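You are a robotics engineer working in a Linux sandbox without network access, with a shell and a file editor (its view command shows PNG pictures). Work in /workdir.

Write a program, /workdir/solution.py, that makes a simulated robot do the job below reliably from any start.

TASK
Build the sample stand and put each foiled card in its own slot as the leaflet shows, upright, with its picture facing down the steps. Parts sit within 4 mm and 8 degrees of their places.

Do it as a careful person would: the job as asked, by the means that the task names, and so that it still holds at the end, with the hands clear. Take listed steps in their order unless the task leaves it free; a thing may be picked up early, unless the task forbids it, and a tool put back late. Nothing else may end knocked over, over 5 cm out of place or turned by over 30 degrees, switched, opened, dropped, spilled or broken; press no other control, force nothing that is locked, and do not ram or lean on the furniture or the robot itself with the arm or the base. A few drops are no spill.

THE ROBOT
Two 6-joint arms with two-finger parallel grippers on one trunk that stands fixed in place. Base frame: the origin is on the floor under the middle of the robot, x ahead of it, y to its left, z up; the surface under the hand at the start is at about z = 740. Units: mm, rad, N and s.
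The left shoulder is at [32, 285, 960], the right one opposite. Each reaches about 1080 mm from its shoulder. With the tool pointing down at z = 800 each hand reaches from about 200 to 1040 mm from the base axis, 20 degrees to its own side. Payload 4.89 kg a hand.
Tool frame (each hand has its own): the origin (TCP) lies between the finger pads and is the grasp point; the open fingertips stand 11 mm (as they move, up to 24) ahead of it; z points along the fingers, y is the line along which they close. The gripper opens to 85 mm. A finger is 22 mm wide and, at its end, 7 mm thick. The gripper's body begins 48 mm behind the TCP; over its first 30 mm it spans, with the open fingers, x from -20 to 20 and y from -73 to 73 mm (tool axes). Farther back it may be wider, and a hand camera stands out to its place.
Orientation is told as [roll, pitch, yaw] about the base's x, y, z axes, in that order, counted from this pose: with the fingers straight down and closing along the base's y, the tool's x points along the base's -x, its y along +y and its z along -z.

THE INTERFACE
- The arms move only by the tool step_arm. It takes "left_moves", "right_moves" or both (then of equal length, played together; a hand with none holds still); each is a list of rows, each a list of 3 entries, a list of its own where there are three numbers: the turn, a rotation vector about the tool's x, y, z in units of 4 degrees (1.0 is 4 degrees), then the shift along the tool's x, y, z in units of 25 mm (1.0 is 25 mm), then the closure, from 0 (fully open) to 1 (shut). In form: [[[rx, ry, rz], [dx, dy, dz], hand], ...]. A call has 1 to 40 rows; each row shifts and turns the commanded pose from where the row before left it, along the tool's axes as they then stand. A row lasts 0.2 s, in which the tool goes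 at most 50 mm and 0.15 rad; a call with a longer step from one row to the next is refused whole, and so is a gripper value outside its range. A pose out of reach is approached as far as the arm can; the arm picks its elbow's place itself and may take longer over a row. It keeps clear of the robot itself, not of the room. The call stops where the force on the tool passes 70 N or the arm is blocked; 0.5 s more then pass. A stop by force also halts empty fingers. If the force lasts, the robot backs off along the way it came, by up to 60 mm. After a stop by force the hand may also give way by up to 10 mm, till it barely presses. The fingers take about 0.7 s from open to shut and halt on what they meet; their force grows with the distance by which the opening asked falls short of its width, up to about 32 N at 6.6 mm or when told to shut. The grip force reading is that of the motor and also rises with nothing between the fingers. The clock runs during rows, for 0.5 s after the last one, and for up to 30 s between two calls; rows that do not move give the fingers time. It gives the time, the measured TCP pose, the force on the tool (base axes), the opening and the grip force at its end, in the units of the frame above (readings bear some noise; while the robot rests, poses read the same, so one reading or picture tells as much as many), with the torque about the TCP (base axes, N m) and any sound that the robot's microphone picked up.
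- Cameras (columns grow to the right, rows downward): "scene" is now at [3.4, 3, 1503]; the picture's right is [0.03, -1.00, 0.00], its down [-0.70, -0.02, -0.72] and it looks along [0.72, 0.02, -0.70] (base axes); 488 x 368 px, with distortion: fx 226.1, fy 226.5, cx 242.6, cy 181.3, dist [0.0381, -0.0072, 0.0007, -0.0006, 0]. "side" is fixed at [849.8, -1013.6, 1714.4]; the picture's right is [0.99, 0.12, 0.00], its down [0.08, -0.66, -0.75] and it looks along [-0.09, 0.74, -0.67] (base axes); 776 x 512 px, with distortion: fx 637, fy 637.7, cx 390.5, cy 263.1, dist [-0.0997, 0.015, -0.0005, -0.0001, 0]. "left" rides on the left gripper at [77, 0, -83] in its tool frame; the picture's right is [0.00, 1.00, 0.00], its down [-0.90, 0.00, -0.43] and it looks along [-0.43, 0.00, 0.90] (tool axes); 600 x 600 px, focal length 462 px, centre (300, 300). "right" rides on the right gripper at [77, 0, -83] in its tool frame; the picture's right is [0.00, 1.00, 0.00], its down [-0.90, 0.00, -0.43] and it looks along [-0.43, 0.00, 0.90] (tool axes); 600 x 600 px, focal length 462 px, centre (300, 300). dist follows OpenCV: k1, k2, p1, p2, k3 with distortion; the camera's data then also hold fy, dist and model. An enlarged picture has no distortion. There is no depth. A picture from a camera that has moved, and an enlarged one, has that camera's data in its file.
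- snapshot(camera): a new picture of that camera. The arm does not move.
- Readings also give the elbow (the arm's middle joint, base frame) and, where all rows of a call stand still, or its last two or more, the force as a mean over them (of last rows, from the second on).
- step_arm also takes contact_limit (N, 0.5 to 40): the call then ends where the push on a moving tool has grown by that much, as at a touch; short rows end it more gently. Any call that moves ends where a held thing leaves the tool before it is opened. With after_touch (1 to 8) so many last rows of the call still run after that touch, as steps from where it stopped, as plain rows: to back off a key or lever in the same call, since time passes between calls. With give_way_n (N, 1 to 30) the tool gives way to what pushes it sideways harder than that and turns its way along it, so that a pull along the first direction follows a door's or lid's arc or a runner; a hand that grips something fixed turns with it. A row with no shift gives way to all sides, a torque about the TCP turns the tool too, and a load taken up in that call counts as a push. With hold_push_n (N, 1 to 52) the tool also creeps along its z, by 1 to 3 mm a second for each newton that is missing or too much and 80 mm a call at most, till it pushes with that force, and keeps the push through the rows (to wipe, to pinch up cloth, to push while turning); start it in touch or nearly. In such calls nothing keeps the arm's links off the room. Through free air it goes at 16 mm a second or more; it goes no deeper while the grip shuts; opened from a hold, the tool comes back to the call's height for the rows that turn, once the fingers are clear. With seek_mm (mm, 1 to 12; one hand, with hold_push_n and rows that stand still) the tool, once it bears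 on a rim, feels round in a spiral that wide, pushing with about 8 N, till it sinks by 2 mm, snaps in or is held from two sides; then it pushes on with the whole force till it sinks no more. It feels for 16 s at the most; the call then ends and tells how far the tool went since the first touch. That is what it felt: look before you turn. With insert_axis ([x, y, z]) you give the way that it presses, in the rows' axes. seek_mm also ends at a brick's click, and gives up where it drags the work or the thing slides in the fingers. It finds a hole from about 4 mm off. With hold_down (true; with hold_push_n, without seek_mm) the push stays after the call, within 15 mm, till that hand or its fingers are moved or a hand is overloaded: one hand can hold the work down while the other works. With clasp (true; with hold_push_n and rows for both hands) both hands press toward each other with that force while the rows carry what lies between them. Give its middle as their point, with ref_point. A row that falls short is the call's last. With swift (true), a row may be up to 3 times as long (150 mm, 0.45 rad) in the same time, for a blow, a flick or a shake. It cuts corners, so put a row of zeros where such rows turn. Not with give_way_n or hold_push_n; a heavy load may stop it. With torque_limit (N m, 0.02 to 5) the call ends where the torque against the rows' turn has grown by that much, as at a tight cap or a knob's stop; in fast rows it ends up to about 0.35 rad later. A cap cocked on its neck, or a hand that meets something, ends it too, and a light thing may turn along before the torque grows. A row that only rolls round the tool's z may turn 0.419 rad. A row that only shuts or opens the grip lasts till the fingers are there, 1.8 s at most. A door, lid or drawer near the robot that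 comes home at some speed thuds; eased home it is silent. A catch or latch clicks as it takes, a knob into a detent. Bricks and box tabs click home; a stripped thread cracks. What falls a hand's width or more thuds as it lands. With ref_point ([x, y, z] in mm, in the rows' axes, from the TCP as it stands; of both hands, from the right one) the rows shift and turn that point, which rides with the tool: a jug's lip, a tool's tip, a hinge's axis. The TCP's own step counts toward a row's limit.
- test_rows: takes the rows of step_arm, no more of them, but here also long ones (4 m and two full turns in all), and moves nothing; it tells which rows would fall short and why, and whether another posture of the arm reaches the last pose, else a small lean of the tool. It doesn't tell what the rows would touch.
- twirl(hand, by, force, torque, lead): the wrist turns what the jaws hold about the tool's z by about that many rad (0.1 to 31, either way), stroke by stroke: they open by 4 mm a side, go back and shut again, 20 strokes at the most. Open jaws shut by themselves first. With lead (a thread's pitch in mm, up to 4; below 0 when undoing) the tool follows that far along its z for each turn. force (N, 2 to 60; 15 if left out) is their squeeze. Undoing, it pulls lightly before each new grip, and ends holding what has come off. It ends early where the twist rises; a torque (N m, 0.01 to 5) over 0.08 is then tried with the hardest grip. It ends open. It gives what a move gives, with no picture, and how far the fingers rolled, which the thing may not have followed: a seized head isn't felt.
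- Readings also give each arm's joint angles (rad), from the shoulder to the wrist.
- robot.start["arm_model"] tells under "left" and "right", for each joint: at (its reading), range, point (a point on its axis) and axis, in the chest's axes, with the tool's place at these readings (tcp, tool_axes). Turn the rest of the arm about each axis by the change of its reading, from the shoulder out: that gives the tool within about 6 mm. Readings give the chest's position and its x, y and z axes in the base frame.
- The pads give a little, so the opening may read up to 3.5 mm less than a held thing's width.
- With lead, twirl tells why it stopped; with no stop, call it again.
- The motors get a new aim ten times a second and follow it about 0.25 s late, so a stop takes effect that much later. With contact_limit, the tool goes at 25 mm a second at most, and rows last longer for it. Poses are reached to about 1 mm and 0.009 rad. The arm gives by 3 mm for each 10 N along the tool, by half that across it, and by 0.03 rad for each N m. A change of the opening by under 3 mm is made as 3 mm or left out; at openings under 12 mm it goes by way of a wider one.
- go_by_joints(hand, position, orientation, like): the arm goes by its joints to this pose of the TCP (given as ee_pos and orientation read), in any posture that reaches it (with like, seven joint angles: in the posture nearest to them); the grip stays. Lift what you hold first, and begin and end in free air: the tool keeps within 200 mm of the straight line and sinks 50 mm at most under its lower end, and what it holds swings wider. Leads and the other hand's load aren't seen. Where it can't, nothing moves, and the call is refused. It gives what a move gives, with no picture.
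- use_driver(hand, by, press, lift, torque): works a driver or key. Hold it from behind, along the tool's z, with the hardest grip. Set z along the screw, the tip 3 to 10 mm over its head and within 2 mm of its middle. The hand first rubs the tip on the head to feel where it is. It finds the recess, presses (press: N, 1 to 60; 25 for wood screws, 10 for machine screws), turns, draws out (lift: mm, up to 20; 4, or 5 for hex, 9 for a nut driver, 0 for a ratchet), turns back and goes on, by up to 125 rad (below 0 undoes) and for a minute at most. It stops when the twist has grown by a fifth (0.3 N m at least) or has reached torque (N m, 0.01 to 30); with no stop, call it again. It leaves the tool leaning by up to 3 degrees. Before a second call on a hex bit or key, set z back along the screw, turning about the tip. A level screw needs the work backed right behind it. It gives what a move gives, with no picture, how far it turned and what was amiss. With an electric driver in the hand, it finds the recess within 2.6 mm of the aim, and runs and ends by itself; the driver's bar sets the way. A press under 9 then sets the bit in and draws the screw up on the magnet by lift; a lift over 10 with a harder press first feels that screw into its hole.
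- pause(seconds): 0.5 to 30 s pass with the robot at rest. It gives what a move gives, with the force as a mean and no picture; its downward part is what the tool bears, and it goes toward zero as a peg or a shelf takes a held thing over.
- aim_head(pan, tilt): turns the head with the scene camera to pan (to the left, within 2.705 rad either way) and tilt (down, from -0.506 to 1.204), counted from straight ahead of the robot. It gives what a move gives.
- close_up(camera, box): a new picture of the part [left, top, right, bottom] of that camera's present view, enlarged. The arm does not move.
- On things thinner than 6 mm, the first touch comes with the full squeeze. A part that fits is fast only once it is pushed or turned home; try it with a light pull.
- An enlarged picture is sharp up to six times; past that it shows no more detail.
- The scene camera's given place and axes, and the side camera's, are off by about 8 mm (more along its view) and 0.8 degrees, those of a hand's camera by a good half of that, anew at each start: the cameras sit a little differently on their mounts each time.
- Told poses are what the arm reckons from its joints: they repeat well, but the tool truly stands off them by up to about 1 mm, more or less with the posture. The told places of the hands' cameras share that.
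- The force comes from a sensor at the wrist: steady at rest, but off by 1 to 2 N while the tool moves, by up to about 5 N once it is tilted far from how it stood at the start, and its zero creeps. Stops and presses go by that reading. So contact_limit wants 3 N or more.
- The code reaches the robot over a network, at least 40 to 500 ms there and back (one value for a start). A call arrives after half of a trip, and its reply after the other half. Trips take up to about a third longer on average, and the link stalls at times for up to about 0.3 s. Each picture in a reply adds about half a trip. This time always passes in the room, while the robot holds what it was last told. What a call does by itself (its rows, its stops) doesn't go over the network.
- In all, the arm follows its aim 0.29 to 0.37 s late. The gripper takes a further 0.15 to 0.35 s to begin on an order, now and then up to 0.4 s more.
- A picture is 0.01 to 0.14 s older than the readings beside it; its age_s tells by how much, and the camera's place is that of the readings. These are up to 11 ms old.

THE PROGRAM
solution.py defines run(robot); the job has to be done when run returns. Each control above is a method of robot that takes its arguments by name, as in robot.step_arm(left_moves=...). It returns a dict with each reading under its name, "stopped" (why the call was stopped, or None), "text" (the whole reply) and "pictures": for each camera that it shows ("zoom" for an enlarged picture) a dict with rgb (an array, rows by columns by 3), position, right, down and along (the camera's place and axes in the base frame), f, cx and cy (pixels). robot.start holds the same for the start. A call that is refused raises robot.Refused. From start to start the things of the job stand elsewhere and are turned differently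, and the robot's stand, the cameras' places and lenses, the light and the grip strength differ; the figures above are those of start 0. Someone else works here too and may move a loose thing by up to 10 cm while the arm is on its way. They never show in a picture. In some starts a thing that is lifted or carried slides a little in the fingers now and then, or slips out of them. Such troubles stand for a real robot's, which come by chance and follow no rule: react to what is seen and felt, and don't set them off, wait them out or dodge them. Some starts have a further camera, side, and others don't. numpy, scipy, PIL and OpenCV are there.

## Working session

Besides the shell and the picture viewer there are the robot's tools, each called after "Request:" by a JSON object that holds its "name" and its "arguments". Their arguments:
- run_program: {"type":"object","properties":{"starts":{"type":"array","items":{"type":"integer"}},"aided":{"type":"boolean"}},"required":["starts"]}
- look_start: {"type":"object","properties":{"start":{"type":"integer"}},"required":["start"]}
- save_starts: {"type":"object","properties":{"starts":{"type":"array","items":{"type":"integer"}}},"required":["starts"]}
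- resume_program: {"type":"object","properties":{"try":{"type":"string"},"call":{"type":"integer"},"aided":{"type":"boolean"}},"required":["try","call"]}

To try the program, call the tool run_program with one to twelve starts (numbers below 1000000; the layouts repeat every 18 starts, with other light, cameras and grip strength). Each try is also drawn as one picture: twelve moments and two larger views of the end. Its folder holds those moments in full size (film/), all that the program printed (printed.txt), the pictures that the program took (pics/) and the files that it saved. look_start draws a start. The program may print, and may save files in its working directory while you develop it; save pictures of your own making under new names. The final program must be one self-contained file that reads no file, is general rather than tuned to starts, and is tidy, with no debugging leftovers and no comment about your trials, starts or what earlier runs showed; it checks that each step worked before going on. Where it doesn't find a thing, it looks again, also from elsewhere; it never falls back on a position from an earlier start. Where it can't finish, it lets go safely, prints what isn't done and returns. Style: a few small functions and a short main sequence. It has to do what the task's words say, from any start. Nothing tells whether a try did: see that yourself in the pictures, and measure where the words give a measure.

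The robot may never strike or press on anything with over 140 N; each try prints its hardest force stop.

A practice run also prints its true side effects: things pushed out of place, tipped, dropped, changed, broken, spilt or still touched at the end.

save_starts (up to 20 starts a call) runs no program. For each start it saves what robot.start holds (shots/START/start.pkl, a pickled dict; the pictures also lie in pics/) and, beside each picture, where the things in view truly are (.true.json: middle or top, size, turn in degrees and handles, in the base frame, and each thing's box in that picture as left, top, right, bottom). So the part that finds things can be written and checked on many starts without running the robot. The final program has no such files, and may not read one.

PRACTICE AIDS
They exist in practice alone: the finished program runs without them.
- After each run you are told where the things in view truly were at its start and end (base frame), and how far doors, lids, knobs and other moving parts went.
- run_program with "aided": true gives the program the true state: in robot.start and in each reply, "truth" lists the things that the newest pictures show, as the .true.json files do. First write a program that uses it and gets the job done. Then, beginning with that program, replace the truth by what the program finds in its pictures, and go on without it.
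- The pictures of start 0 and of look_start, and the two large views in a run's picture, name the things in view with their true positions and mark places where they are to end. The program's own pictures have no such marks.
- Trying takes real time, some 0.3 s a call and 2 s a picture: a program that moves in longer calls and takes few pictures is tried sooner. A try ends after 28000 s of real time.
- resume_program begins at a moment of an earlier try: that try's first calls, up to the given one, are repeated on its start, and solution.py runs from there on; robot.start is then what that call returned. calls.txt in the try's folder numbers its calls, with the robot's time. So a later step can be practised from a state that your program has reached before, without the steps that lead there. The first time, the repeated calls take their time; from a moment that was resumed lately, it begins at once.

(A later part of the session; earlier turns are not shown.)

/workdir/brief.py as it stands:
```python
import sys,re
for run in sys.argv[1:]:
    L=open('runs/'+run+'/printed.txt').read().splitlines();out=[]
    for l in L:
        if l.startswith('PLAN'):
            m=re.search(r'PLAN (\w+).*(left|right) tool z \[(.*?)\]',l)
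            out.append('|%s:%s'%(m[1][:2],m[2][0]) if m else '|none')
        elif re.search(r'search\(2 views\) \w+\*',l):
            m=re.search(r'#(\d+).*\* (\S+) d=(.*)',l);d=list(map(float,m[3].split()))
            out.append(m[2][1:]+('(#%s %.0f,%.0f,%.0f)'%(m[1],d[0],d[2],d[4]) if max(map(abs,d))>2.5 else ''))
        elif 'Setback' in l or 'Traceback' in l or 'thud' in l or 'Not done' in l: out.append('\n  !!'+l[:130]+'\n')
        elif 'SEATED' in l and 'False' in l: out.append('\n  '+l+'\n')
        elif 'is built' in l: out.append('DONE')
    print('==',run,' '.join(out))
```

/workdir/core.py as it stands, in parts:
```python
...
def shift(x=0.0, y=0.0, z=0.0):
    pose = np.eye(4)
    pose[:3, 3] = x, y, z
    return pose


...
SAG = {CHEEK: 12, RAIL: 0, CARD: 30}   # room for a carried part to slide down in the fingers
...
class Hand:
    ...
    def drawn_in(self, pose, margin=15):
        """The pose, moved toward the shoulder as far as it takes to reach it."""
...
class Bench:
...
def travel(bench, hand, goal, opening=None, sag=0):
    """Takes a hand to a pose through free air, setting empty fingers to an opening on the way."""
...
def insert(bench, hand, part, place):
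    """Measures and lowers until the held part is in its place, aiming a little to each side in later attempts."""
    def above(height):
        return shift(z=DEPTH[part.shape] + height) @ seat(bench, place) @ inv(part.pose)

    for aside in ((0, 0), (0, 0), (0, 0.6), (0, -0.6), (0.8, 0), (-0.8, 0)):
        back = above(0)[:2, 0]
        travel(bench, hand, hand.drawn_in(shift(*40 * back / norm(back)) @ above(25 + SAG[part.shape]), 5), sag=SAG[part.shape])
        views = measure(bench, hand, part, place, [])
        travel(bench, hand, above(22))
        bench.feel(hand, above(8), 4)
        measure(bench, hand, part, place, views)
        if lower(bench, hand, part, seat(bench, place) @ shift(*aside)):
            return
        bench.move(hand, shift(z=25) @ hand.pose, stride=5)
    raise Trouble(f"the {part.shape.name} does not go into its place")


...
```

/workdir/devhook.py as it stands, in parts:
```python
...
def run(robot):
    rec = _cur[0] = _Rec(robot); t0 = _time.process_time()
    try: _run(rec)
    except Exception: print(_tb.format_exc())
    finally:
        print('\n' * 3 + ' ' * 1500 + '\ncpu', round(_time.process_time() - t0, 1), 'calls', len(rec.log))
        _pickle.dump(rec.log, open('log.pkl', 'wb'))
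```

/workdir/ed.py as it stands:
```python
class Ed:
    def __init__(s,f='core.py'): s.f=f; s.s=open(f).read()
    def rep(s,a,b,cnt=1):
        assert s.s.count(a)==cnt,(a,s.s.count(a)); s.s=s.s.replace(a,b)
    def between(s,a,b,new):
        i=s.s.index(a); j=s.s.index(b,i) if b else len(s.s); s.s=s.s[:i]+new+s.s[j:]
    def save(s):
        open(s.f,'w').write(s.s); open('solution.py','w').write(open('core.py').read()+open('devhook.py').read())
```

```bash
cd /workdir && python3 - <<'E'
from ed import Ed
e=Ed()
e.rep('''        back = above(0)[:2, 0]
        travel(bench, hand, hand.drawn_in(shift(*40 * back / norm(back)) @ above(25 + SAG[part.shape]), 5), sag=SAG[part.shape])
''','''        back, sag = above(0)[:2, 0], SAG[part.shape]
        travel(bench, hand, hand.drawn_in(shift(*40 * back / norm(back)) @ above(40 + sag / 2), 5), sag=sag)
''')
e.save()
d=Ed('devhook.py')
d.rep("' ' * 1500","' ' * 2000")
d.save()
E
cp core.py core_v4.py
```

```text
(no output)
```

Request:
{"name": "run_program", "arguments": {"starts": [2016,2017,2018,2019,2020,2021,2022,2023,2024,2025]}}

```text
start 2016: the program ran to its end; ended at 653 s after 262 calls; force stops 0; side effects: none; picture: runs/012_start2016/film.png
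truly, at the start (base frame, mm): stepped cheek middle [720.0, 305.0, 798.0], turned -90.0 degrees; stepped cheek middle [886.0, 305.0, 798.0], turned -90.0 degrees; card rail middle [803.0, 240.0, 761.0], turned 0.0 degrees; flower sample middle [753.0, -333.0, 789.0], turned -90.0 degrees; star sample middle [853.0, -247.0, 789.0], turned -90.0 degrees; wreath sample middle [703.0, -247.0, 789.0], turned -90.0 degrees; card rail middle [680.0, -39.0, 761.0], turned -86.0 degrees; star sample middle [803.0, -333.0, 789.0], turned -90.0 degrees; wreath sample middle [903.0, -247.0, 789.0], turned -90.0 degrees; flower sample middle [703.0, -333.0, 789.0], turned -90.0 degrees; card rail middle [803.0, 130.0, 761.0], turned 0.0 degrees; wreath sample middle [803.0, -247.0, 789.0], turned -90.0 degrees; flower sample middle [753.0, -247.0, 789.0], turned -90.0 degrees; star sample middle [853.0, -333.0, 789.0], turned -90.0 degrees; stand plinth middle [813.0, -45.0, 761.0], turned -90.0 degrees; work board middle [803.0, -25.0, 752.0], turned -90.0 degrees
truly, at the end (base frame, mm): stepped cheek middle [813.0, -151.0, 807.0], turned -90.0 degrees; stepped cheek middle [813.0, 60.0, 806.0], turned -90.0 degrees; card rail middle [823.0, -100.0, 818.0], turned -90.0 degrees; flower sample middle [753.0, -333.0, 789.0], turned -90.0 degrees; star sample middle [853.0, -247.0, 789.0], turned -90.0 degrees; wreath sample middle [703.0, -247.0, 789.0], turned -90.0 degrees; card rail middle [769.0, -45.0, 799.0], turned 90.0 degrees; star sample middle [803.0, -333.0, 789.0], turned -90.0 degrees; wreath sample middle [903.0, -247.0, 789.0], turned -90.0 degrees; flower sample middle [703.0, -333.0, 789.0], turned -90.0 degrees; card rail middle [803.0, 129.0, 761.0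], turned -1.0 degrees; wreath sample middle [803.0, -247.0, 789.0], turned -90.0 degrees; flower sample middle [753.0, -247.0, 789.0], turned -90.0 degrees; star sample middle [853.0, -333.0, 789.0], turned -90.0 degrees; folded blue t-shirt middle [824.0, 475.0, 771.0], turned -89.0 degrees; folded blue t-shirt middle [823.0, 467.0, 750.0], turned -91.0 degrees
22 (left hand): touch
   #258 feel went [ -0.6  -0.4 -14.2] left 9.83 F [-0.8, 0.0, 1.1] T [0.0, -0.21, 0.03] miss 0.60 | 0.13 0.27
   #259 grip 29 -> 29.2  0.1 N  F [-0.4, 0.0, 0.2]
Not done: rail of step 2, rail of step 3, cream flower card of step 1, blue star card of step 1, black wreath card of step 1, black star card of step 2, cream wreath card of step 2, blue flower card of step 2, blue wreath card of step 3, black flower card of step 3, cream star card of step 3



                                                                                                                                                                                                                                                                                                                                                                                                                                                                                                                                                                                                                                                                                                                                                                                                                                                                                                                                                                                                                                                                                                                                                                                                                                                                                                                                                                                                                                                                                                                                                                                                                   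                                                                                                                                                                                                                                                                                                                                                                                                                                                             
cpu 311.0 calls 263

start 2017: the program ran to its end; ended at 782 s after 365 calls; force stops 0; side effects: none; picture: runs/012_start2017/film.png
truly, at the start (base frame, mm): stepped cheek middle [720.0, 355.0, 798.0], turned -90.0 degrees; stepped cheek middle [886.0, 355.0, 798.0], turned -90.0 degrees; card rail middle [803.0, 290.0, 761.0], turned 0.0 degrees; flower sample middle [753.0, -283.0, 789.0], turned -90.0 degrees; star sample middle [853.0, -197.0, 789.0], turned -90.0 degrees; wreath sample middle [703.0, -197.0, 789.0], turned -90.0 degrees; card rail middle [803.0, 235.0, 761.0], turned 0.0 degrees; star sample middle [803.0, -283.0, 789.0], turned -90.0 degrees; wreath sample middle [903.0, -197.0, 789.0], turned -90.0 degrees; flower sample middle [703.0, -283.0, 789.0], turned -90.0 degrees; card rail middle [676.0, 45.0, 761.0], turned 80.0 degrees; wreath sample middle [803.0, -197.0, 789.0], turned -90.0 degrees; flower sample middle [753.0, -197.0, 789.0], turned -90.0 degrees; star sample middle [853.0, -283.0, 789.0], turned -90.0 degrees; stand plinth middle [813.0, 5.0, 761.0], turned -90.0 degrees; work board middle [803.0, 25.0, 752.0], turned -90.0 degrees
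truly, at the end (base frame, mm): stepped cheek middle [813.0, -100.0, 806.0], turned -90.0 degrees; stepped cheek middle [813.0, 110.0, 806.0], turned -90.0 degrees; card rail middle [814.0, 5.0, 825.0], turned 90.0 degrees; flower sample middle [768.0, 68.0, 833.0], turned -90.0 degrees; star sample middle [768.0, 5.0, 833.0], turned -90.0 degrees; wreath sample middle [770.0, -59.0, 833.0], turned -90.0 degrees; card rail middle [858.0, 4.0, 851.0], turned -90.0 degrees; star sample middle [813.0, 68.0, 859.0], turned -90.0 degrees; wreath sample middle [814.0, 5.0, 859.0], turned -90.0 degrees; flower sample middle [814.0, -59.0, 859.0], turned -90.0 degrees; card rail middle [770.0, 5.0, 799.0], turned -90.0 degrees; wreath sample middle [857.0, 68.0, 885.0], turned -90.0 degrees; flower sample middle [858.0, 4.0, 885.0], turned -90.0 degrees; star sample middle [858.0, -60.0, 885.0], turned -90.0 degrees; folded blue t-shirt middle [824.0, 525.0, 771.0], turned -89.0 degrees; folded blue t-shirt middle [823.0, 516.0, 750.0], turned -91.0 degrees
eath card of step 2 True 0.96 1.48 mm 0.96 deg [813.32   4.17 860.32]
   SEATED blue flower card of step 2 True 0.96 2.25 mm 2.06 deg [810.76 -59.8  860.46]
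   SEATED blue wreath card of step 3 True 0.97 1.77 mm 0.92 deg [854.23  67.55 885.57]
   SEATED black flower card of step 3 True 0.92 0.47 mm 0.36 deg [855.99   3.78 885.42]
   SEATED cream star card of step 3 True 0.75 1.38 mm 0.52 deg [855.71 -60.84 886.25]
The stand is built and all nine cards are in their slots.



                                                                                                                                                                                                                                                                                                                                                                                                                                                                                                                                                                                                                                                                                                                                                                                                                                                                                                                                                                                                                                                                                                                                                                                                                                                                                                                                                                                                                                                                                                                                                                                                                                                                                                                                                                                                                                                                                                                                                                                                                                                                                
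cpu 117.6 calls 366

start 2018: the program ran to its end; ended at 676 s after 341 calls; force stops 0; side effects: none; picture: runs/012_start2018/film.png
truly, at the start (base frame, mm): stepped cheek middle [770.0, 305.0, 798.0], turned -90.0 degrees; stepped cheek middle [936.0, 305.0, 798.0], turned -90.0 degrees; card rail middle [853.0, 240.0, 761.0], turned 0.0 degrees; flower sample middle [803.0, -333.0, 789.0], turned -90.0 degrees; star sample middle [903.0, -247.0, 789.0], turned -90.0 degrees; wreath sample middle [753.0, -247.0, 789.0], turned -90.0 degrees; card rail middle [804.0, 183.0, 761.0], turned -2.0 degrees; star sample middle [853.0, -333.0, 789.0], turned -90.0 degrees; wreath sample middle [953.0, -247.0, 789.0], turned -90.0 degrees; flower sample middle [753.0, -333.0, 789.0], turned -90.0 degrees; card rail middle [853.0, 130.0, 761.0], turned 0.0 degrees; wreath sample middle [853.0, -247.0, 789.0], turned -90.0 degrees; flower sample middle [803.0, -247.0, 789.0], turned -90.0 degrees; star sample middle [903.0, -333.0, 789.0], turned -90.0 degrees
truly, at the end (base frame, mm): stepped cheek middle [863.0, -150.0, 806.0], turned -90.0 degrees; stepped cheek middle [863.0, 60.0, 806.0], turned -90.0 degrees; card rail middle [864.0, -45.0, 825.0], turned -90.0 degrees; flower sample middle [818.0, 19.0, 833.0], turned -90.0 degrees; star sample middle [823.0, -45.0, 833.0], turned -90.0 degrees; wreath sample middle [820.0, -109.0, 833.0], turned -90.0 degrees; card rail middle [820.0, -45.0, 799.0], turned -90.0 degrees; star sample middle [864.0, 19.0, 859.0], turned -90.0 degrees; wreath sample middle [863.0, -44.0, 859.0], turned -90.0 degrees; flower sample middle [864.0, -109.0, 859.0], turned -90.0 degrees; card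 rail middle [908.0, -46.0, 851.0], turned 90.0 degrees; wreath sample middle [906.0, 18.0, 885.0], turned -90.0 degrees; flower sample middle [906.0, -46.0, 885.0], turned -90.0 degrees; star sample middle [906.0, -110.0, 885.0], turned -90.0 degrees; folded blue t-shirt middle [874.0, 475.0, 771.0], turned -89.0 degrees; folded blue t-shirt middle [873.0, 467.0, 750.0], turned -91.0 degrees
ard of step 2 True 0.99 0.68 mm 0.46 deg [863.58 -44.26 860.74]
   SEATED blue flower card of step 2 True 0.99 1.74 mm 0.89 deg [ 861.09 -108.67  860.89]
   SEATED blue wreath card of step 3 True 0.83 3.88 mm 1.07 deg [904.24  17.69 885.57]
   SEATED black flower card of step 3 True 1.00 1.93 mm 1.50 deg [906.18 -45.99 885.57]
   SEATED cream star card of step 3 True 0.76 1.88 mm 2.02 deg [ 906.08 -109.56  886.26]
The stand is built and all nine cards are in their slots.



                                                                                                                                                                                                                                                                                                                                                                                                                                                                                                                                                                                                                                                                                                                                                                                                                                                                                                                                                                                                                                                                                                                                                                                                                                                                                                                                                                                                                                                                                                                                                                                     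                                                                                                                                                                                                                                                                                                                                                                                                                                                                                           
cpu 104.5 calls 342

start 2019: the program ran to its end; ended at 642 s after 339 calls; force stops 0; side effects: none; picture: runs/012_start2019/film.png
truly, at the start (base frame, mm): stepped cheek middle [720.0, 305.0, 798.0], turned -90.0 degrees; stepped cheek middle [886.0, 305.0, 798.0], turned -90.0 degrees; card rail middle [803.0, 240.0, 761.0], turned 0.0 degrees; flower sample middle [753.0, -333.0, 789.0], turned -90.0 degrees; star sample middle [853.0, -247.0, 789.0], turned -90.0 degrees; wreath sample middle [703.0, -247.0, 789.0], turned -90.0 degrees; card rail middle [803.0, 185.0, 761.0], turned 0.0 degrees; star sample middle [803.0, -333.0, 789.0], turned -90.0 degrees; wreath sample middle [903.0, -247.0, 789.0], turned -90.0 degrees; flower sample middle [703.0, -333.0, 789.0], turned -90.0 degrees; card rail middle [657.0, 28.0, 761.0], turned -78.0 degrees; wreath sample middle [803.0, -247.0, 789.0], turned -90.0 degrees; flower sample middle [753.0, -247.0, 789.0], turned -90.0 degrees; star sample middle [853.0, -333.0, 789.0], turned -90.0 degrees; stand plinth middle [813.0, -45.0, 761.0], turned -90.0 degrees
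truly, at the end (base frame, mm): stepped cheek middle [813.0, -150.0, 806.0], turned -90.0 degrees; stepped cheek middle [813.0, 60.0, 806.0], turned -90.0 degrees; card rail middle [813.0, -45.0, 825.0], turned -90.0 degrees; flower sample middle [769.0, 19.0, 833.0], turned -90.0 degrees; star sample middle [769.0, -44.0, 833.0], turned -90.0 degrees; wreath sample middle [769.0, -109.0, 833.0], turned -91.0 degrees; card rail middle [857.0, -45.0, 851.0], turned 90.0 degrees; star sample middle [814.0, 19.0, 859.0], turned -90.0 degrees; wreath sample middle [814.0, -45.0, 859.0], turned -90.0 degrees; flower sample middle [812.0, -109.0, 859.0], turned -90.0 degrees; card rail middle [769.0, -45.0, 799.0], turned -90.0 degrees; wreath sample middle [857.0, 18.0, 885.0], turned -90.0 degrees; flower sample middle [857.0, -46.0, 885.0], turned -90.0 degrees; star sample middle [857.0, -110.0, 885.0], turned -90.0 degrees; folded blue t-shirt middle [824.0, 475.0, 771.0], turned -89.0 degrees; folded blue t-shirt middle [823.0, 467.0, 750.0], turned -91.0 degrees
ard of step 2 True 0.99 1.24 mm 0.27 deg [811.81 -45.31 860.86]
   SEATED blue flower card of step 2 True 0.97 3.02 mm 2.13 deg [ 810.   -108.67  861.05]
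   SEATED blue wreath card of step 3 True 0.83 0.66 mm 0.86 deg [856.79  18.45 886.38]
   SEATED black flower card of step 3 True 1.00 1.89 mm 0.25 deg [854.58 -45.37 886.82]
   SEATED cream star card of step 3 True 0.85 0.53 mm 0.36 deg [ 855.83 -109.25  886.34]
The stand is built and all nine cards are in their slots.



                                                                                                                                                                                                                                                                                                                                                                                                                                                                                                                                                                                                                                                                                                                                                                                                                                                                                                                                                                                                                                                                                                                                                                                                                                                                                                                                                                                                                                                                                                                                                                                                                                                                                                                                                                                                                                                                                                                                                                                                                                                                                
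cpu 113.2 calls 340

start 2020: the program ran to its end; ended at 763 s after 367 calls; force stops 0; side effects: none; picture: runs/012_start2020/film.png
truly, at the start (base frame, mm): stepped cheek middle [720.0, 405.0, 798.0], turned -90.0 degrees; stepped cheek middle [886.0, 405.0, 798.0], turned -90.0 degrees; card rail middle [803.0, 340.0, 761.0], turned 0.0 degrees; flower sample middle [753.0, -233.0, 789.0], turned -90.0 degrees; star sample middle [853.0, -147.0, 789.0], turned -90.0 degrees; wreath sample middle [703.0, -147.0, 789.0], turned -90.0 degrees; card rail middle [803.0, 285.0, 761.0], turned 0.0 degrees; star sample middle [803.0, -233.0, 789.0], turned -90.0 degrees; wreath sample middle [903.0, -147.0, 789.0], turned -90.0 degrees; flower sample middle [703.0, -233.0, 789.0], turned -90.0 degrees; card rail middle [803.0, 230.0, 761.0], turned 0.0 degrees; wreath sample middle [803.0, -147.0, 789.0], turned -90.0 degrees; flower sample middle [753.0, -147.0, 789.0], turned -90.0 degrees; star sample middle [853.0, -233.0, 789.0], turned -90.0 degrees
truly, at the end (base frame, mm): stepped cheek middle [813.0, -50.0, 806.0], turned -90.0 degrees; stepped cheek middle [813.0, 160.0, 806.0], turned -90.0 degrees; card rail middle [770.0, 55.0, 799.0], turned 90.0 degrees; flower sample middle [770.0, 119.0, 833.0], turned -90.0 degrees; star sample middle [769.0, 55.0, 833.0], turned -90.0 degrees; wreath sample middle [769.0, -9.0, 833.0], turned -90.0 degrees; card rail middle [814.0, 54.0, 825.0], turned 90.0 degrees; star sample middle [812.0, 118.0, 859.0], turned -90.0 degrees; wreath sample middle [814.0, 55.0, 859.0], turned -90.0 degrees; flower sample middle [814.0, -9.0, 859.0], turned -90.0 degrees; card rail middle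 [856.0, 55.0, 851.0], turned -90.0 degrees; wreath sample middle [857.0, 119.0, 885.0], turned -90.0 degrees; flower sample middle [857.0, 56.0, 885.0], turned -91.0 degrees; star sample middle [856.0, -8.0, 885.0], turned -90.0 degrees; folded blue t-shirt middle [824.0, 575.0, 771.0], turned -89.0 degrees; folded blue t-shirt middle [823.0, 566.0, 750.0], turned -91.0 degrees
eath card of step 2 True 0.99 1.31 mm 1.39 deg [814.17  54.66 860.71]
   SEATED blue flower card of step 2 True 1.00 1.11 mm 1.89 deg [812.24  -9.32 859.98]
   SEATED blue wreath card of step 3 True 0.95 0.52 mm 0.45 deg [856.78 119.37 885.32]
   SEATED black flower card of step 3 True 0.92 0.86 mm 0.85 deg [855.76  56.09 886.01]
   SEATED cream star card of step 3 True 0.77 0.68 mm 0.22 deg [855.92  -8.09 886.08]
The stand is built and all nine cards are in their slots.



                                                                                                                                                                                                                                                                                                                                                                                                                                                                                                                                                                                                                                                                                                                                                                                                                                                                                                                                                                                                                                                                                                                                                                                                                                                                                                                                                                                                                                                                                                                                                                                                   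                                                                                                                                                                                                                                                                                                                                                                                                                                                                             
cpu 121.0 calls 368

start 2021: the program ran to its end; ended at 657 s after 343 calls; force stops 0; side effects: none; picture: runs/012_start2021/film.png
truly, at the start (base frame, mm): stepped cheek middle [720.0, 305.0, 798.0], turned -90.0 degrees; stepped cheek middle [886.0, 305.0, 798.0], turned -90.0 degrees; card rail middle [908.0, 264.0, 761.0], turned 174.0 degrees; flower sample middle [753.0, -333.0, 789.0], turned -90.0 degrees; star sample middle [853.0, -247.0, 789.0], turned -90.0 degrees; wreath sample middle [703.0, -247.0, 789.0], turned -90.0 degrees; card rail middle [803.0, 185.0, 761.0], turned 0.0 degrees; star sample middle [803.0, -333.0, 789.0], turned -90.0 degrees; wreath sample middle [903.0, -247.0, 789.0], turned -90.0 degrees; flower sample middle [703.0, -333.0, 789.0], turned -90.0 degrees; card rail middle [803.0, 130.0, 761.0], turned 0.0 degrees; wreath sample middle [803.0, -247.0, 789.0], turned -90.0 degrees; flower sample middle [753.0, -247.0, 789.0], turned -90.0 degrees; star sample middle [853.0, -333.0, 789.0], turned -90.0 degrees; stand plinth middle [813.0, -45.0, 761.0], turned -90.0 degrees; work board middle [803.0, -25.0, 752.0], turned -90.0 degrees
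truly, at the end (base frame, mm): stepped cheek middle [813.0, -150.0, 806.0], turned -90.0 degrees; stepped cheek middle [813.0, 60.0, 806.0], turned -90.0 degrees; card rail middle [857.0, -45.0, 851.0], turned 90.0 degrees; flower sample middle [770.0, 19.0, 833.0], turned -90.0 degrees; star sample middle [767.0, -45.0, 833.0], turned -90.0 degrees; wreath sample middle [770.0, -110.0, 833.0], turned -90.0 degrees; card rail middle [770.0, -45.0, 799.0], turned 90.0 degrees; star sample middle [811.0, 19.0, 859.0], turned -90.0 degrees; wreath sample middle [814.0, -45.0, 859.0], turned -90.0 degrees; flower sample middle [813.0, -108.0, 859.0], turned -90.0 degrees; card rail middle [813.0, -45.0, 825.0], turned 90.0 degrees; wreath sample middle [858.0, 20.0, 885.0], turned -90.0 degrees; flower sample middle [856.0, -45.0, 885.0], turned -90.0 degrees; star sample middle [859.0, -109.0, 885.0], turned -90.0 degrees; folded blue t-shirt middle [824.0, 475.0, 771.0], turned -89.0 degrees; folded blue t-shirt middle [823.0, 466.0, 750.0], turned -91.0 degrees
ard of step 2 True 0.95 1.33 mm 1.35 deg [813.6  -44.48 861.38]
   SEATED blue flower card of step 2 True 1.00 0.77 mm 0.24 deg [ 811.84 -107.81  861.15]
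   SEATED blue wreath card of step 3 True 0.89 0.64 mm 0.53 deg [857.36  20.16 886.92]
   SEATED black flower card of step 3 True 1.00 2.48 mm 0.50 deg [854.41 -44.35 886.44]
   SEATED cream star card of step 3 True 0.75 1.08 mm 0.35 deg [ 857.22 -108.28  887.51]
The stand is built and all nine cards are in their slots.



                                                                                                                                                                                                                                                                                                                                                                                                                                                                                                                                                                                                                                                                                                                                                                                                                                                                                                                                                                                                                                                                                                                                                                                                                                                                                                                                                                                                                                                                                                                                                                                                                                                                                                                                                                                                                                                                                                                                                                                                                                                                                
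cpu 106.9 calls 344

start 2022: the program ran to its end; ended at 639 s after 323 calls; force stops 0; side effects: none; picture: runs/012_start2022/film.png
truly, at the start (base frame, mm): stepped cheek middle [720.0, 255.0, 798.0], turned -90.0 degrees; stepped cheek middle [886.0, 255.0, 798.0], turned -90.0 degrees; card rail middle [803.0, 190.0, 761.0], turned 0.0 degrees; flower sample middle [753.0, -383.0, 789.0], turned -90.0 degrees; star sample middle [853.0, -297.0, 789.0], turned -90.0 degrees; wreath sample middle [703.0, -297.0, 789.0], turned -90.0 degrees; card rail middle [821.0, 139.0, 761.0], turned 177.0 degrees; star sample middle [803.0, -383.0, 789.0], turned -90.0 degrees; wreath sample middle [903.0, -297.0, 789.0], turned -90.0 degrees; flower sample middle [703.0, -383.0, 789.0], turned -90.0 degrees; card rail middle [803.0, 80.0, 761.0], turned 0.0 degrees; wreath sample middle [803.0, -297.0, 789.0], turned -90.0 degrees; flower sample middle [753.0, -297.0, 789.0], turned -90.0 degrees; star sample middle [853.0, -383.0, 789.0], turned -90.0 degrees; work board middle [803.0, -75.0, 752.0], turned -90.0 degrees; stand plinth middle [813.0, -95.0, 761.0], turned -90.0 degrees
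truly, at the end (base frame, mm): stepped cheek middle [813.0, -200.0, 806.0], turned -90.0 degrees; stepped cheek middle [813.0, 10.0, 806.0], turned -90.0 degrees; card rail middle [770.0, -96.0, 799.0], turned 90.0 degrees; flower sample middle [770.0, -32.0, 833.0], turned -90.0 degrees; star sample middle [770.0, -95.0, 833.0], turned -90.0 degrees; wreath sample middle [770.0, -160.0, 833.0], turned -90.0 degrees; card rail middle [857.0, -96.0, 851.0], turned -90.0 degrees; star sample middle [814.0, -31.0, 859.0], turned -90.0 degrees; wreath sample middle [814.0, -95.0, 859.0], turned -90.0 degrees; flower sample middle [816.0, -159.0, 859.0], turned -90.0 degrees; card rail middle [814.0, -96.0, 825.0], turned 90.0 degrees; wreath sample middle [856.0, -248.0, 804.0], turned -90.0 degrees; flower sample middle [753.0, -297.0, 789.0], turned -90.0 degrees; star sample middle [853.0, -383.0, 789.0], turned -90.0 degrees; folded blue t-shirt middle [824.0, 425.0, 771.0], turned -89.0 degrees; folded blue t-shirt middle [823.0, 416.0, 750.0], turned -91.0 degrees
.14 mm 1.49 deg [ 813.76 -158.56  860.55]
   #321 fit(4 views) card 0.25 d=-0.75 -0.02 0.02 0.02 0.21 0.41 | 0.25 0.89 0.14 0.22 0.17 0.29 0.21 0.13 0.90 0.16 0.27 0.24 0.37
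AGAIN card ('cream', 'star') [ 853.74 -383.15  751.94] [-0.2   0.01 89.99]
AGAIN card ('black', 'flower') [ 752.12 -296.84  752.4 ] [ 0.31 -0.02 90.34]
Setback: the blue wreath card of step 3 is not in sight.
Not done: blue wreath card of step 3, black flower card of step 3, cream star card of step 3



                                                                                                                                                                                                                                                                                                                                                                                                                                                                                                                                                                                                                                                                                                                                                                                                                                                                                                                                                                                                                                                                                                                                                                                                                                                                                                                                                                                                                                                                                                                                                                                                                                                                                                                                                                                                                                                                                                                                                                                                                                                                                
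cpu 101.5 calls 324

start 2023: the program ran to its end; ended at 723 s after 380 calls; force stops 0; side effects: none; picture: runs/012_start2023/film.png
truly, at the start (base frame, mm): stepped cheek middle [720.0, 305.0, 798.0], turned -90.0 degrees; stepped cheek middle [886.0, 305.0, 798.0], turned -90.0 degrees; card rail middle [803.0, 240.0, 761.0], turned 0.0 degrees; flower sample middle [753.0, -333.0, 789.0], turned -90.0 degrees; star sample middle [853.0, -247.0, 789.0], turned -90.0 degrees; wreath sample middle [703.0, -247.0, 789.0], turned -90.0 degrees; card rail middle [728.0, 185.0, 761.0], turned -11.0 degrees; star sample middle [803.0, -333.0, 789.0], turned -90.0 degrees; wreath sample middle [903.0, -247.0, 789.0], turned -90.0 degrees; flower sample middle [703.0, -333.0, 789.0], turned -90.0 degrees; card rail middle [803.0, 130.0, 761.0], turned 0.0 degrees; wreath sample middle [803.0, -247.0, 789.0], turned -90.0 degrees; flower sample middle [753.0, -247.0, 789.0], turned -90.0 degrees; star sample middle [853.0, -333.0, 789.0], turned -90.0 degrees; stand plinth middle [813.0, -45.0, 761.0], turned -90.0 degrees; work board middle [803.0, -25.0, 752.0], turned -90.0 degrees
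truly, at the end (base frame, mm): stepped cheek middle [814.0, -150.0, 806.0], turned -90.0 degrees; stepped cheek middle [813.0, 60.0, 806.0], turned -90.0 degrees; card rail middle [858.0, -45.0, 851.0], turned -90.0 degrees; flower sample middle [770.0, 18.0, 833.0], turned -90.0 degrees; star sample middle [768.0, -46.0, 833.0], turned -90.0 degrees; wreath sample middle [768.0, -110.0, 833.0], turned -90.0 degrees; card rail middle [770.0, -46.0, 799.0], turned 90.0 degrees; star sample middle [813.0, 19.0, 859.0], turned -90.0 degrees; wreath sample middle [814.0, -45.0, 859.0], turned -90.0 degrees; flower sample middle [814.0, -109.0, 859.0], turned -90.0 degrees; card rail middle [814.0, -46.0, 825.0], turned -90.0 degrees; wreath sample middle [859.0, 19.0, 885.0], turned -90.0 degrees; flower sample middle [858.0, -45.0, 885.0], turned -90.0 degrees; star sample middle [859.0, -109.0, 885.0], turned -90.0 degrees; folded blue t-shirt middle [824.0, 475.0, 771.0], turned -89.0 degrees; folded blue t-shirt middle [823.0, 466.0, 750.0], turned -91.0 degrees
ard of step 2 True 0.99 1.73 mm 0.65 deg [814.5  -44.33 860.27]
   SEATED blue flower card of step 2 True 0.97 0.93 mm 0.53 deg [ 812.63 -108.39  860.35]
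   SEATED blue wreath card of step 3 True 0.83 2.40 mm 0.33 deg [859.55  19.54 886.21]
   SEATED black flower card of step 3 True 0.84 0.83 mm 0.51 deg [856.91 -44.39 885.66]
   SEATED cream star card of step 3 True 0.80 0.82 mm 0.51 deg [ 857.95 -108.38  886.25]
The stand is built and all nine cards are in their slots.



                                                                                                                                                                                                                                                                                                                                                                                                                                                                                                                                                                                                                                                                                                                                                                                                                                                                                                                                                                                                                                                                                                                                                                                                                                                                                                                                                                                                                                                                                                                                                                                                                                                                                                                                                                                                                                                                                                                                                                                                                                                                                
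cpu 117.7 calls 381

start 2024: the program ran to its end; ended at 794 s after 369 calls; force stops 0; side effects: none; picture: runs/012_start2024/film.png
truly, at the start (base frame, mm): stepped cheek middle [720.0, 305.0, 798.0], turned -90.0 degrees; stepped cheek middle [886.0, 305.0, 798.0], turned -90.0 degrees; card rail middle [811.0, 201.0, 761.0], turned 158.0 degrees; flower sample middle [753.0, -333.0, 789.0], turned -90.0 degrees; star sample middle [853.0, -247.0, 789.0], turned -90.0 degrees; wreath sample middle [703.0, -247.0, 789.0], turned -90.0 degrees; card rail middle [976.0, 140.0, 757.0], turned -84.0 degrees; star sample middle [803.0, -333.0, 789.0], turned -90.0 degrees; wreath sample middle [903.0, -247.0, 789.0], turned -90.0 degrees; flower sample middle [703.0, -333.0, 789.0], turned -90.0 degrees; card rail middle [667.0, -76.0, 761.0], turned -70.0 degrees; wreath sample middle [803.0, -247.0, 789.0], turned -90.0 degrees; flower sample middle [753.0, -247.0, 789.0], turned -90.0 degrees; star sample middle [853.0, -333.0, 789.0], turned -90.0 degrees; stand plinth middle [813.0, -45.0, 761.0], turned -90.0 degrees; work board middle [803.0, -25.0, 752.0], turned -90.0 degrees
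truly, at the end (base frame, mm): stepped cheek middle [812.0, -150.0, 806.0], turned -90.0 degrees; stepped cheek middle [813.0, 60.0, 806.0], turned -90.0 degrees; card rail middle [812.0, -45.0, 825.0], turned 90.0 degrees; flower sample middle [769.0, 19.0, 833.0], turned -90.0 degrees; star sample middle [767.0, -45.0, 833.0], turned -90.0 degrees; wreath sample middle [769.0, -109.0, 833.0], turned -90.0 degrees; card rail middle [857.0, -45.0, 851.0], turned 90.0 degrees; star sample middle [815.0, 19.0, 859.0], turned -90.0 degrees; wreath sample middle [810.0, -45.0, 859.0], turned -90.0 degrees; flower sample middle [812.0, -109.0, 859.0], turned -90.0 degrees; card rail middle [769.0, -45.0, 799.0], turned 90.0 degrees; wreath sample middle [857.0, 18.0, 885.0], turned -90.0 degrees; flower sample middle [857.0, -46.0, 885.0], turned -90.0 degrees; star sample middle [857.0, -110.0, 885.0], turned -90.0 degrees; folded blue t-shirt middle [824.0, 475.0, 771.0], turned -89.0 degrees; folded blue t-shirt middle [823.0, 467.0, 750.0], turned -91.0 degrees
ard of step 2 True 0.99 4.01 mm 1.52 deg [808.29 -44.96 860.55]
   SEATED blue flower card of step 2 True 0.99 2.43 mm 0.64 deg [ 809.8  -108.95  860.15]
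   SEATED blue wreath card of step 3 True 0.97 1.03 mm 0.95 deg [855.97  18.01 885.64]
   SEATED black flower card of step 3 True 1.00 0.28 mm 0.67 deg [856.94 -45.87 885.76]
   SEATED cream star card of step 3 True 0.86 1.32 mm 0.55 deg [ 855.53 -109.83  886.56]
The stand is built and all nine cards are in their slots.



                                                                                                                                                                                                                                                                                                                                                                                                                                                                                                                                                                                                                                                                                                                                                                                                                                                                                                                                                                                                                                                                                                                                                                                                                                                                                                                                                                                                                                                                                                                                                                                                                                                                                                                                                                                                                                                                                                                                                                                                                                                                                
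cpu 117.8 calls 370

start 2025: the program ran to its end; ended at 820 s after 395 calls; force stops 0; side effects: none; picture: runs/012_start2025/film.png
truly, at the start (base frame, mm): stepped cheek middle [720.0, 305.0, 798.0], turned -90.0 degrees; stepped cheek middle [886.0, 305.0, 798.0], turned -90.0 degrees; card rail middle [803.0, 240.0, 761.0], turned 0.0 degrees; flower sample middle [753.0, -333.0, 789.0], turned -90.0 degrees; star sample middle [853.0, -247.0, 789.0], turned -90.0 degrees; wreath sample middle [703.0, -247.0, 789.0], turned -90.0 degrees; card rail middle [803.0, 185.0, 761.0], turned 0.0 degrees; star sample middle [803.0, -333.0, 789.0], turned -90.0 degrees; wreath sample middle [903.0, -247.0, 789.0], turned -90.0 degrees; flower sample middle [703.0, -333.0, 789.0], turned -90.0 degrees; card rail middle [803.0, 130.0, 761.0], turned 0.0 degrees; wreath sample middle [803.0, -247.0, 789.0], turned -90.0 degrees; flower sample middle [753.0, -247.0, 789.0], turned -90.0 degrees; star sample middle [853.0, -333.0, 789.0], turned -90.0 degrees
truly, at the end (base frame, mm): stepped cheek middle [809.0, -150.0, 806.0], turned -89.0 degrees; stepped cheek middle [808.0, 60.0, 806.0], turned -89.0 degrees; card rail middle [853.0, -45.0, 851.0], turned -90.0 degrees; flower sample middle [765.0, 18.0, 833.0], turned -89.0 degrees; star sample middle [766.0, -45.0, 833.0], turned -90.0 degrees; wreath sample middle [766.0, -110.0, 833.0], turned -90.0 degrees; card rail middle [765.0, -45.0, 799.0], turned 90.0 degrees; star sample middle [808.0, 19.0, 859.0], turned -90.0 degrees; wreath sample middle [810.0, -45.0, 859.0], turned -90.0 degrees; flower sample middle [809.0, -109.0, 859.0], turned -90.0 degrees; card rail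 middle [809.0, -44.0, 825.0], turned 90.0 degrees; wreath sample middle [853.0, 19.0, 885.0], turned -90.0 degrees; flower sample middle [854.0, -45.0, 885.0], turned -90.0 degrees; star sample middle [853.0, -108.0, 885.0], turned -89.0 degrees; folded blue t-shirt middle [824.0, 475.0, 771.0], turned -89.0 degrees; folded blue t-shirt middle [823.0, 466.0, 750.0], turned -91.0 degrees
ard of step 2 True 0.96 2.19 mm 0.33 deg [809.2  -45.35 860.25]
   SEATED blue flower card of step 2 True 0.95 2.60 mm 1.00 deg [ 804.95 -109.22  859.82]
   SEATED blue wreath card of step 3 True 0.94 0.84 mm 1.22 deg [850.52  18.14 885.  ]
   SEATED black flower card of step 3 True 0.90 1.51 mm 0.29 deg [852.42 -45.77 886.33]
   SEATED cream star card of step 3 True 0.86 1.75 mm 0.43 deg [ 850.71 -109.11  886.12]
The stand is built and all nine cards are in their slots.



                                                                                                                                                                                                                                                                                                                                                                                                                                                                                                                                                                                                                                                                                                                                                                                                                                                                                                                                                                                                                                                                                                                                                                                                                                                                                                                                                                                                                                                                                                                                                                                          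                                                                                                                                                                                                                                                                                                                                                                                                                                                                                      
cpu 171.8 calls 396
```

```bash
cd /workdir && python3 brief.py $(cd runs; ls -d 012_*) | cut -c1-330
```

```text
== 012_start2016 |ch:l .75 |ch:l .85 |ra:l .86 |ra:l 
  !!Setback: the left hand was stopped: stopped in row 6 (left hand): the held thing left the tool; the commanded pose is now the meas
 |ra:l .52(#127 8,1,-0) 
     SEATED rail of step 2 False 0.15 3.74 mm 1.19 deg [816.48 -45.3  823.65]
 
  !!Setback: the rail of step 2 does not sit right.
 |ra:l .90 .80(#178 1,-1,9) .28(#190 2,-9,1) 
  !!Setback: the rail is not seen in the fingers.
 .80(#194 2,-1,18) |ra:l .91 .80(#238 1,1,8) .25(#250 -1,-1,6) 
  !!Setback: the rail is not seen in the fingers.
 .75(#254 3,-0,17) 
  !!Not done: rail of step 2, rail of step 3, cream flower card of step 1, blue star card of step 1, black wreath card of step 1, blac

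== 012_start2017 |ch:l .83 |ch:l .76 |ra:l .83 |ra:l .90 |ra:l .89 |ca:r .73 |ca:r .69(#170 -1,3,-0) |ca:r .73 |ca:r .77 |ca:r .61 .61 |ca:r .78 |ca:r .82(#292 -2,3,-0) |ca:r .76 |ca:r .72 .71 DONE
== 012_start2018 |ch:l .43 |ch:l .81 |ra:l .79 |ra:l .91 |ra:r .86 |ca:r .68 |ca:r .80 |ca:r .82 |ca:r .81 |ca:r .69 |ca:r .79 |ca:r .73 |ca:r .75 |ca:r .66 DONE
== 012_start2019 |ch:l .79 |ch:l .87 |ra:l .88 |ra:l .88 |ra:r .91 |ca:r .65 |ca:r .73 |ca:r .76 |ca:r .79 |ca:r .58 |ca:r .77 |ca:r .78 |ca:r .81 |ca:r .72 DONE
== 012_start2020 |ch:l .74 |ch:l .84 |ra:l .89 |ra:l .85 |ra:l .87 |ca:r .66 |ca:r .77 |ca:l .84 |ca:r .67 .67 |ca:r .70(#248 -0,-4,0) |ca:r .80 |ca:r .72 |ca:l .81 |ca:r .73 .76 DONE
== 012_start2021 |ch:l .81 |ch:l .85 |ra:l .84 |ra:r .85 |ra:l .77 |ca:r .81 |ca:r .87 |ca:r .80 |ca:r .80 |ca:r .74 |ca:r .84 |ca:r .79 |ca:r .86 |ca:r .81 DONE
== 012_start2022 |ch:r .84 |ch:l .74 |ra:l .86 |ra:r .92 |ra:r .74 .75 |ca:r .82 |ca:r .86 |ca:r .85 |ca:r .82(#226 -0,3,0) |ca:r .86 |ca:r .88 |ca:r 
  !!Setback: the right hand was stopped: stopped in row 13 (right hand): the held thing left the tool; the commanded pose is now the m
 
  !!Setback: the blue wreath card of step 3 is not in sight.
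 
  !!Setback: the blue wreath card of step 3 is not in sight.
 
  !!Setback: the blue wreath card of step 3 is not in sight.
 
  !!Not done: blue wreath card of step 3, black flower card of step 3, cream star card of step 3

== 012_start2023 |ch:l .75 |ch:l .69 .62(#72 0,1,4) |ra:l .75 .74 .74 |ra:l .86 |ra:l .77 |ca:r .86 |ca:r .87 |ca:r .86 |ca:r .88(#253 -0,3,0) |ca:r .77 |ca:r .90 |ca:r .88 |ca:r .86 |ca:r .78 DONE
== 012_start2024 |ch:l .78 |ch:l .74 |ra:l .84 |ra:l .85 |none |ra:l .43(#125 -0,-6,3) |ra:r .86 |ca:r .72 |ca:r .78 |ca:r .86 |ca:r .81 |ca:r .77 |ca:r .83 |ca:r .76 |ca:r .87 |ca:r .72 .68(#352 0,-4,0) DONE
== 012_start2025 |ch:l 
  !!Setback: the left hand was stopped: stopped in row 5 (left hand): the held thing left the tool; the commanded pose is now the meas
 |ch:l .65(#60 2,-3,2) |ch:l .69 |ra:l .75(#108 -3,-0,-0) |ra:r .94 |ra:l 
  !!   #152 heard: thud
 
  !!Setback: the left hand was stopped: stopped in row 7 (left hand): the held thing left the tool; the commanded pose is now the meas
 |ra:l .80(#179 5,2,1) |ca:r .60 |ca:r .78 |ca:r .81 |ca:r .86 |ca:r .68 |ca:r .80 |ca:r .72(#334 -0,-4,1) |ca:r .89 |ca:r .65 DONE
```

```bash
cd /workdir && grep -v "SURVEY\|AGAIN card" runs/012_start2025/printed.txt | awk '/PLAN cheek/{c++} c>=1' | grep -v "search(7\|fit(7" | head -75 | cut -c1-175; ls runs/012_start2025 runs/012_start2025/film
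```

```text
PLAN cheek None [720.18 305.15 752.42] left tool z [ 0.38  0.01 -0.92] x [-0.92 -0.   -0.38] hold [ 0.82  0.   50.  ] spare 339 44
   #28 search(1 views) cheek 0.87 d=-0.28 0.25 -0.45 -0.01 -0.03 -0.17
   #30 feel went [  1.7   1.3 -75. ] left 1.35 F [0.5, 1.1, 0.8] T [-0.11, 0.14, -0.07] 
   #31 grip 0 -> 12.0  24.3 N  F [0.9, 0.3, 0.9]
   #33 STOP stopped in row 5 (left hand): the held thing left the tool
Setback: the left hand was stopped: stopped in row 5 (left hand): the held thing left the tool; the commanded pose is now the measured one.
   #34 grip 10 -> 10.1  0.0 N  F [0.5, 0.4, 0.6]
   #40 fit(2 views) plinth 0.98 d=-0.66 -0.41 0.09 0.05 0.10 -0.06 | cam 0.00 d=0.05 0.09 -0.05 -0.04 0.07 -0.00
AGAIN cheek None [886.53 305.15 752.1 ] [ 0.77 -0.05  0.49]
AGAIN cheek None [720.24 286.72 752.74] [ 0.58 -0.04  0.87]
AGAIN rail None [802.83 184.55 750.9 ] [ 0.02  0.44 -0.08]
AGAIN rail None [802.85 129.15 750.37] [  0.12  -0.2  179.98]
AGAIN rail None [802.9  239.83 751.3 ] [0.33 0.36 0.07]
PLAN cheek None [720.24 286.72 752.74] left tool z [ 0.38  0.02 -0.92] x [-0.92 -0.01 -0.38] hold [ 0.82  0.   50.  ] spare 334 44
   #53 search(1 views) cheek 0.92 d=-0.56 0.15 -0.40 -0.04 0.02 0.22
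   #55 feel went [  0.5  -0.1 -75.7] left 0.93 F [0.4, 0.7, 1.3] T [-0.06, 0.12, -0.05] 
   #56 grip 0 -> 12.0  24.8 N  F [0.6, 0.3, 1.2]
   #60 fit(2 views) plinth 0.85 d=0.99 1.00 0.45 -0.05 -0.10 -0.00 | cam 0.00 d=0.01 0.00 0.03 0.02 0.00 -0.00
   #60 search(2 views) cheek* 0.65 d=2.43 0.00 -2.81 0.00 2.09 -0.00
   #60 fit(2 views) cheek* 0.69 d=-1.36 0.07 0.69 0.02 -1.33 -0.08 | plinth 0.85 d=-0.09 0.12 0.12 0.04 0.01 0.04 | cam 0.00 d=-0.07 0.02 0.04 0.00 -0.01 -0.01
   #62 feel went [ -0.8  -0.2 -13.8] left 0.65 F [0.1, 1.0, 0.7] T [-0.11, 0.12, -0.06] 
   #64 fit(3 views) plinth 0.88 d=-0.11 0.13 0.31 -0.04 -0.04 -0.02 | cam 0.00 d=-0.00 -0.00 0.04 0.02 -0.00 -0.00
   #64 fit(3 views) cheek* 0.70 d=0.20 -0.01 0.12 -0.07 -0.45 -0.03 | plinth 0.87 d=-0.04 0.05 0.08 -0.05 0.02 -0.05 | cam 0.00 d=-0.01 0.01 0.03 0.00 -0.02 -0.00
   #65 feel went [ 0.   0.3 -3. ] left 1.04 F [0.4, 1.0, 0.8] T [-0.13, 0.14, -0.06] miss 0.10 | -0.15 0.12
   #66 feel went [ 0.  -0.1  0. ] left 1.00 F [0.7, 1.4, 1.1] T [-0.19, 0.2, -0.08] miss 0.15 | -0.25 0.02
   #67 feel went [ 0.2  0.1 -3.3] left 0.37 F [0.6, 0.9, 0.5] T [-0.1, 0.18, -0.05] miss 0.35 | -0.15 0.12
   #68 feel went [ 0.4 -0.1 -4.4] left 0.52 F [0.2, -0.2, 0.9] T [0.03, 0.08, 0.0] miss 0.70 | -0.25 0.02
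   #69 STOP stopped in row 5 (left hand): touch
   #69 feel went [ 0.4  0.2 -1. ] left 7.34 F [2.4, 0.2, 0.7] T [-0.04, 0.14, -0.03] miss 1.15 | -0.05 0.22
   #70 STOP stopped in row 3 (left hand): it sank and bears again, or is held from two sides
   #71 feel went [-0.1 -0.3  0.6] left 0.65 F [0.6, 0.3, -0.2] T [-0.06, 0.15, -0.07] miss -2.58 | 0.50 -0.13
   #72 grip 21 -> 21.6  0.1 N  F [0.7, 0.8, 0.7]
   #75 fit(2 views) cheek 0.77 d=1.11 -0.26 0.14 -0.00 0.09 -0.22 | plinth 0.86 d=-2.08 0.49 -0.33 0.30 0.03 -0.55 | cam 0.00 d=-0.05 -0.01 0.05 0.02 -0.02 -0.01
   SEATED right cheek True 0.77 1.27 mm 0.71 deg [ 810.37 -150.28  805.1 ]
PLAN cheek None [886.53 305.15 752.1 ] left tool z [ 0.    0.01 -1.  ] x [-1.   -0.01 -0.  ] hold [10.  0. 48.] spare 73 74
   #77 search(1 views) cheek 0.97 d=-0.94 0.02 -0.21 -0.04 0.10 -0.15
   #79 feel went [ -0.1  -1.7 -75.6] left 1.31 F [0.6, -0.1, 1.2] T [0.04, 0.08, -0.03] 
   #80 grip 0 -> 12.0  23.6 N  F [0.5, 0.3, 1.2]
   #84 fit(2 views) plinth 0.79 d=0.23 -0.14 -0.01 -0.31 0.03 -0.30 | cam 0.00 d=-0.00 -0.00 -0.01 0.02 -0.01 0.01
   #84 search(2 views) cheek* 0.69 d=0.62 0.00 -0.20 0.00 1.22 -0.00
   #84 fit(2 views) cheek* 0.75 d=0.01 0.08 0.07 -0.03 -0.07 -0.02 | plinth 0.82 d=-0.03 -0.15 -0.19 -0.13 0.01 -0.08 | cam 0.00 d=0.01 0.04 -0.02 -0.01 0.01 0.00
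   #86 feel went [  0.2   0.1 -14.4] left 0.37 F [0.8, -0.1, 0.0] T [0.03, 0.14, 0.0] 
   #88 fit(3 views) plinth 0.80 d=-0.06 -0.08 0.19 -0.01 0.05 0.02 | cam 0.00 d=-0.00 -0.01 -0.02 0.02 0.01 0.00
   #88 fit(3 views) cheek* 0.76 d=0.10 0.02 -0.82 -0.05 0.54 0.01 | plinth 0.81 d=-0.02 -0.00 0.16 -0.03 0.00 -0.01 | cam 0.00 d=-0.04 -0.01 -0.01 0.00 -0.03 0.00
   #89 feel went [-1.1 -0.2 -0.9] left 0.24 F [0.5, 0.0, 0.2] T [0.04, 0.09, -0.02] miss -0.16 | 0.33 0.40
   #90 feel went [ 1.3 -0.2 -2.4] left 0.54 F [1.2, 0.1, -0.4] T [0.03, 0.17, -0.03] miss 0.56 | -0.66 -0.53
   #91 feel went [-1.1  0.2 -1.2] left 0.83 F [0.7, 0.4, 0.2] T [-0.02, 0.11, -0.01] miss -0.11 | 0.01 0.05
   #92 feel went [-0.2 -0.2 -5.7] left 0.45 F [0.2, 0.8, 1.2] T [-0.08, 0.04, -0.01] miss -0.21 | -0.19 -0.16
   #93 STOP stopped in row 5 (left hand): touch
   #93 feel went [-0.3 -0.1 -1.5] left 6.14 F [0.5, 0.4, 0.3] T [-0.04, 0.09, -0.02] miss -0.60 | -0.37 -0.20
   #95 STOP stopped in row 2 (left hand): touch
   #95 feel went [-0.5  0.2  0. ] left 1.54 F [-0.3, 0.5, 0.6] T [0.03, 0.16, -0.14] miss -4.67 | -2.52 2.31
   #96 grip 21 -> 21.2  0.0 N  F [0.9, 0.3, 0.3]
   #99 fit(2 views) cheek 0.66 d=-0.42 0.94 0.29 0.04 0.08 -0.47 | plinth 0.86 d=-2.57 0.11 0.01 -0.04 -0.02 1.12 | cam 0.00 d=0.02 -0.00 -0.00 0.02 -0.02 0.00
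   SEATED left cheek True 0.66 2.16 mm 0.83 deg [807.26  60.26 803.74]
PLAN rail None [802.83 184.55 750.9 ] left tool z [-0.01  0.   -1.  ] x [-1.    0.    0.01] hold [-0.    0.   26.83] spare 139 70
   #101 search(1 views) rail 0.73 d=3.27 0.27 -0.14 -0.01 0.07 -0.02
   #103 feel went [ -0.2   0.  -21.1] left 0.30 F [-0.2, 0.3, 0.4] T [-0.02, -0.01, -0.01] 
   #104 grip 0 -> 19.9  24.3 N  F [-0.1, 1.2, 0.9]
   #108 fit(2 views) cheek 0.83 d=0.75 -0.04 0.68 -0.10 0.06 0.16 | cheek 0.79 d=-1.04 -0.39 -0.33 -0.20 0.11 0.95 | cam 0.00 d=-0.04 0.03 -0.02 -0.03 -0.01 -0.01
   #108 search(2 views) rail* 0.75 d=-3.19 -0.00 -0.03 0.00 -0.37 0.00
   #108 fit(2 views) rail* 0.80 d=0.03 -0.02 0.52 0.02 0.05 -0.04 | cheek 0.85 d=-0.01 -0.04 0.59 -0.05 0.03 0.01 | cheek 0.83 d=-0.05 0.02 0.16 0.02 0.11 0.07 | cam 0.00 d=-0
   #110 feel went [ -0.7  -0.9 -14.5] left 0.44 F [0.5, -0.3, -0.3] T [0.03, 0.08, -0.02] 
   #112 fit(3 views) cheek 0.73 d=-0.24 0.03 0.85 0.03 0.18 -0.06 | cheek 0.82 d=-0.07 0.07 0.21 0.09 0.07 -0.03 | cam 0.00 d=-0.04 -0.01 -0.13 0.01 -0.02 0.01
   #112 fit(3 views) rail* 0.87 d=-0.12 0.01 1.03 -0.01 -0.08 -0.02 | cheek 0.91 d=-0.05 -0.04 0.66 0.04 0.07 0.01 | cheek 0.82 d=-0.18 -0.02 0.40 0.03 0.12 0.01 | cam 0.00 d=
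   #113 feel went [ 0.1  0.  -2.4] left 0.41 F [0.5, -0.4, -0.1] T [0.07, 0.08, -0.02] miss -0.34 | -0.09 0.07
   #114 feel went [ 0.1 -0.2 -0.9] left 0.24 F [0.4, 0.3, -0.5] T [-0.02, 0.06, -0.01] miss -0.33 | -0.19 -0.03
   #115 feel went [-0.1  1.  -1.4] left 0.61 F [-0.1, 0.4, -0.5] T [-0.04, -0.03, -0.01] miss 0.44 | -0.10 0.06
   #116 feel went [-0.4 -0.1 -6. ] left 0.44 F [1.0, 0.0, 0.7] T [0.02, 0.12, -0.02] miss 0.34 | 0.30 0.46
   #117 feel went [ 0.3 -0.2 -7.1] left 1.77 F [0.0, -0.5, 3.2] T [0.02, 0.09, -0.04] miss 0.06 | 0.03 0.19
   #118 grip 29 -> 29.2  0.0 N  F [1.1, -0.4, 0.2]
   #121 fit(2 views) rail 0.90 d=-0.19 -0.08 -0.15 -0.07 -0.06 0.00 | cheek 0.96 d=-0.18 -0.41 -0.07 -0.09 -0.15 0.03 | cheek 0.84 d=0.27 -0.23 -0.00 -0.10 0.08 -0.05 | cam 0.
   SEATED rail of step 1 True 0.90 0.66 mm 0.17 deg [764.66 -45.69 799.12]
PLAN rail None [802.85 129.15 750.37] right tool z [ 0.26 -0.   -0.97] x [-0.97 -0.   -0.26] hold [-6.17  0.   28.61] spare 50 102
   #124 search(1 views) rail 0.87 d=-0.92 0.04 0.43 0.01 0.30 -0.11
runs/012_start2025:
calls.txt
film
film.png
leaflet.png
log.pkl
pics
printed.txt
solution.py

runs/012_start2025/film:
00_0s.png
01_30s.png
02_87s.png
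03_114s.png
04_167s.png
05_216s.png
06_258s.png
07_325s.png
08_438s.png
09_541s.png
10_672s.png
11_820s.png
```

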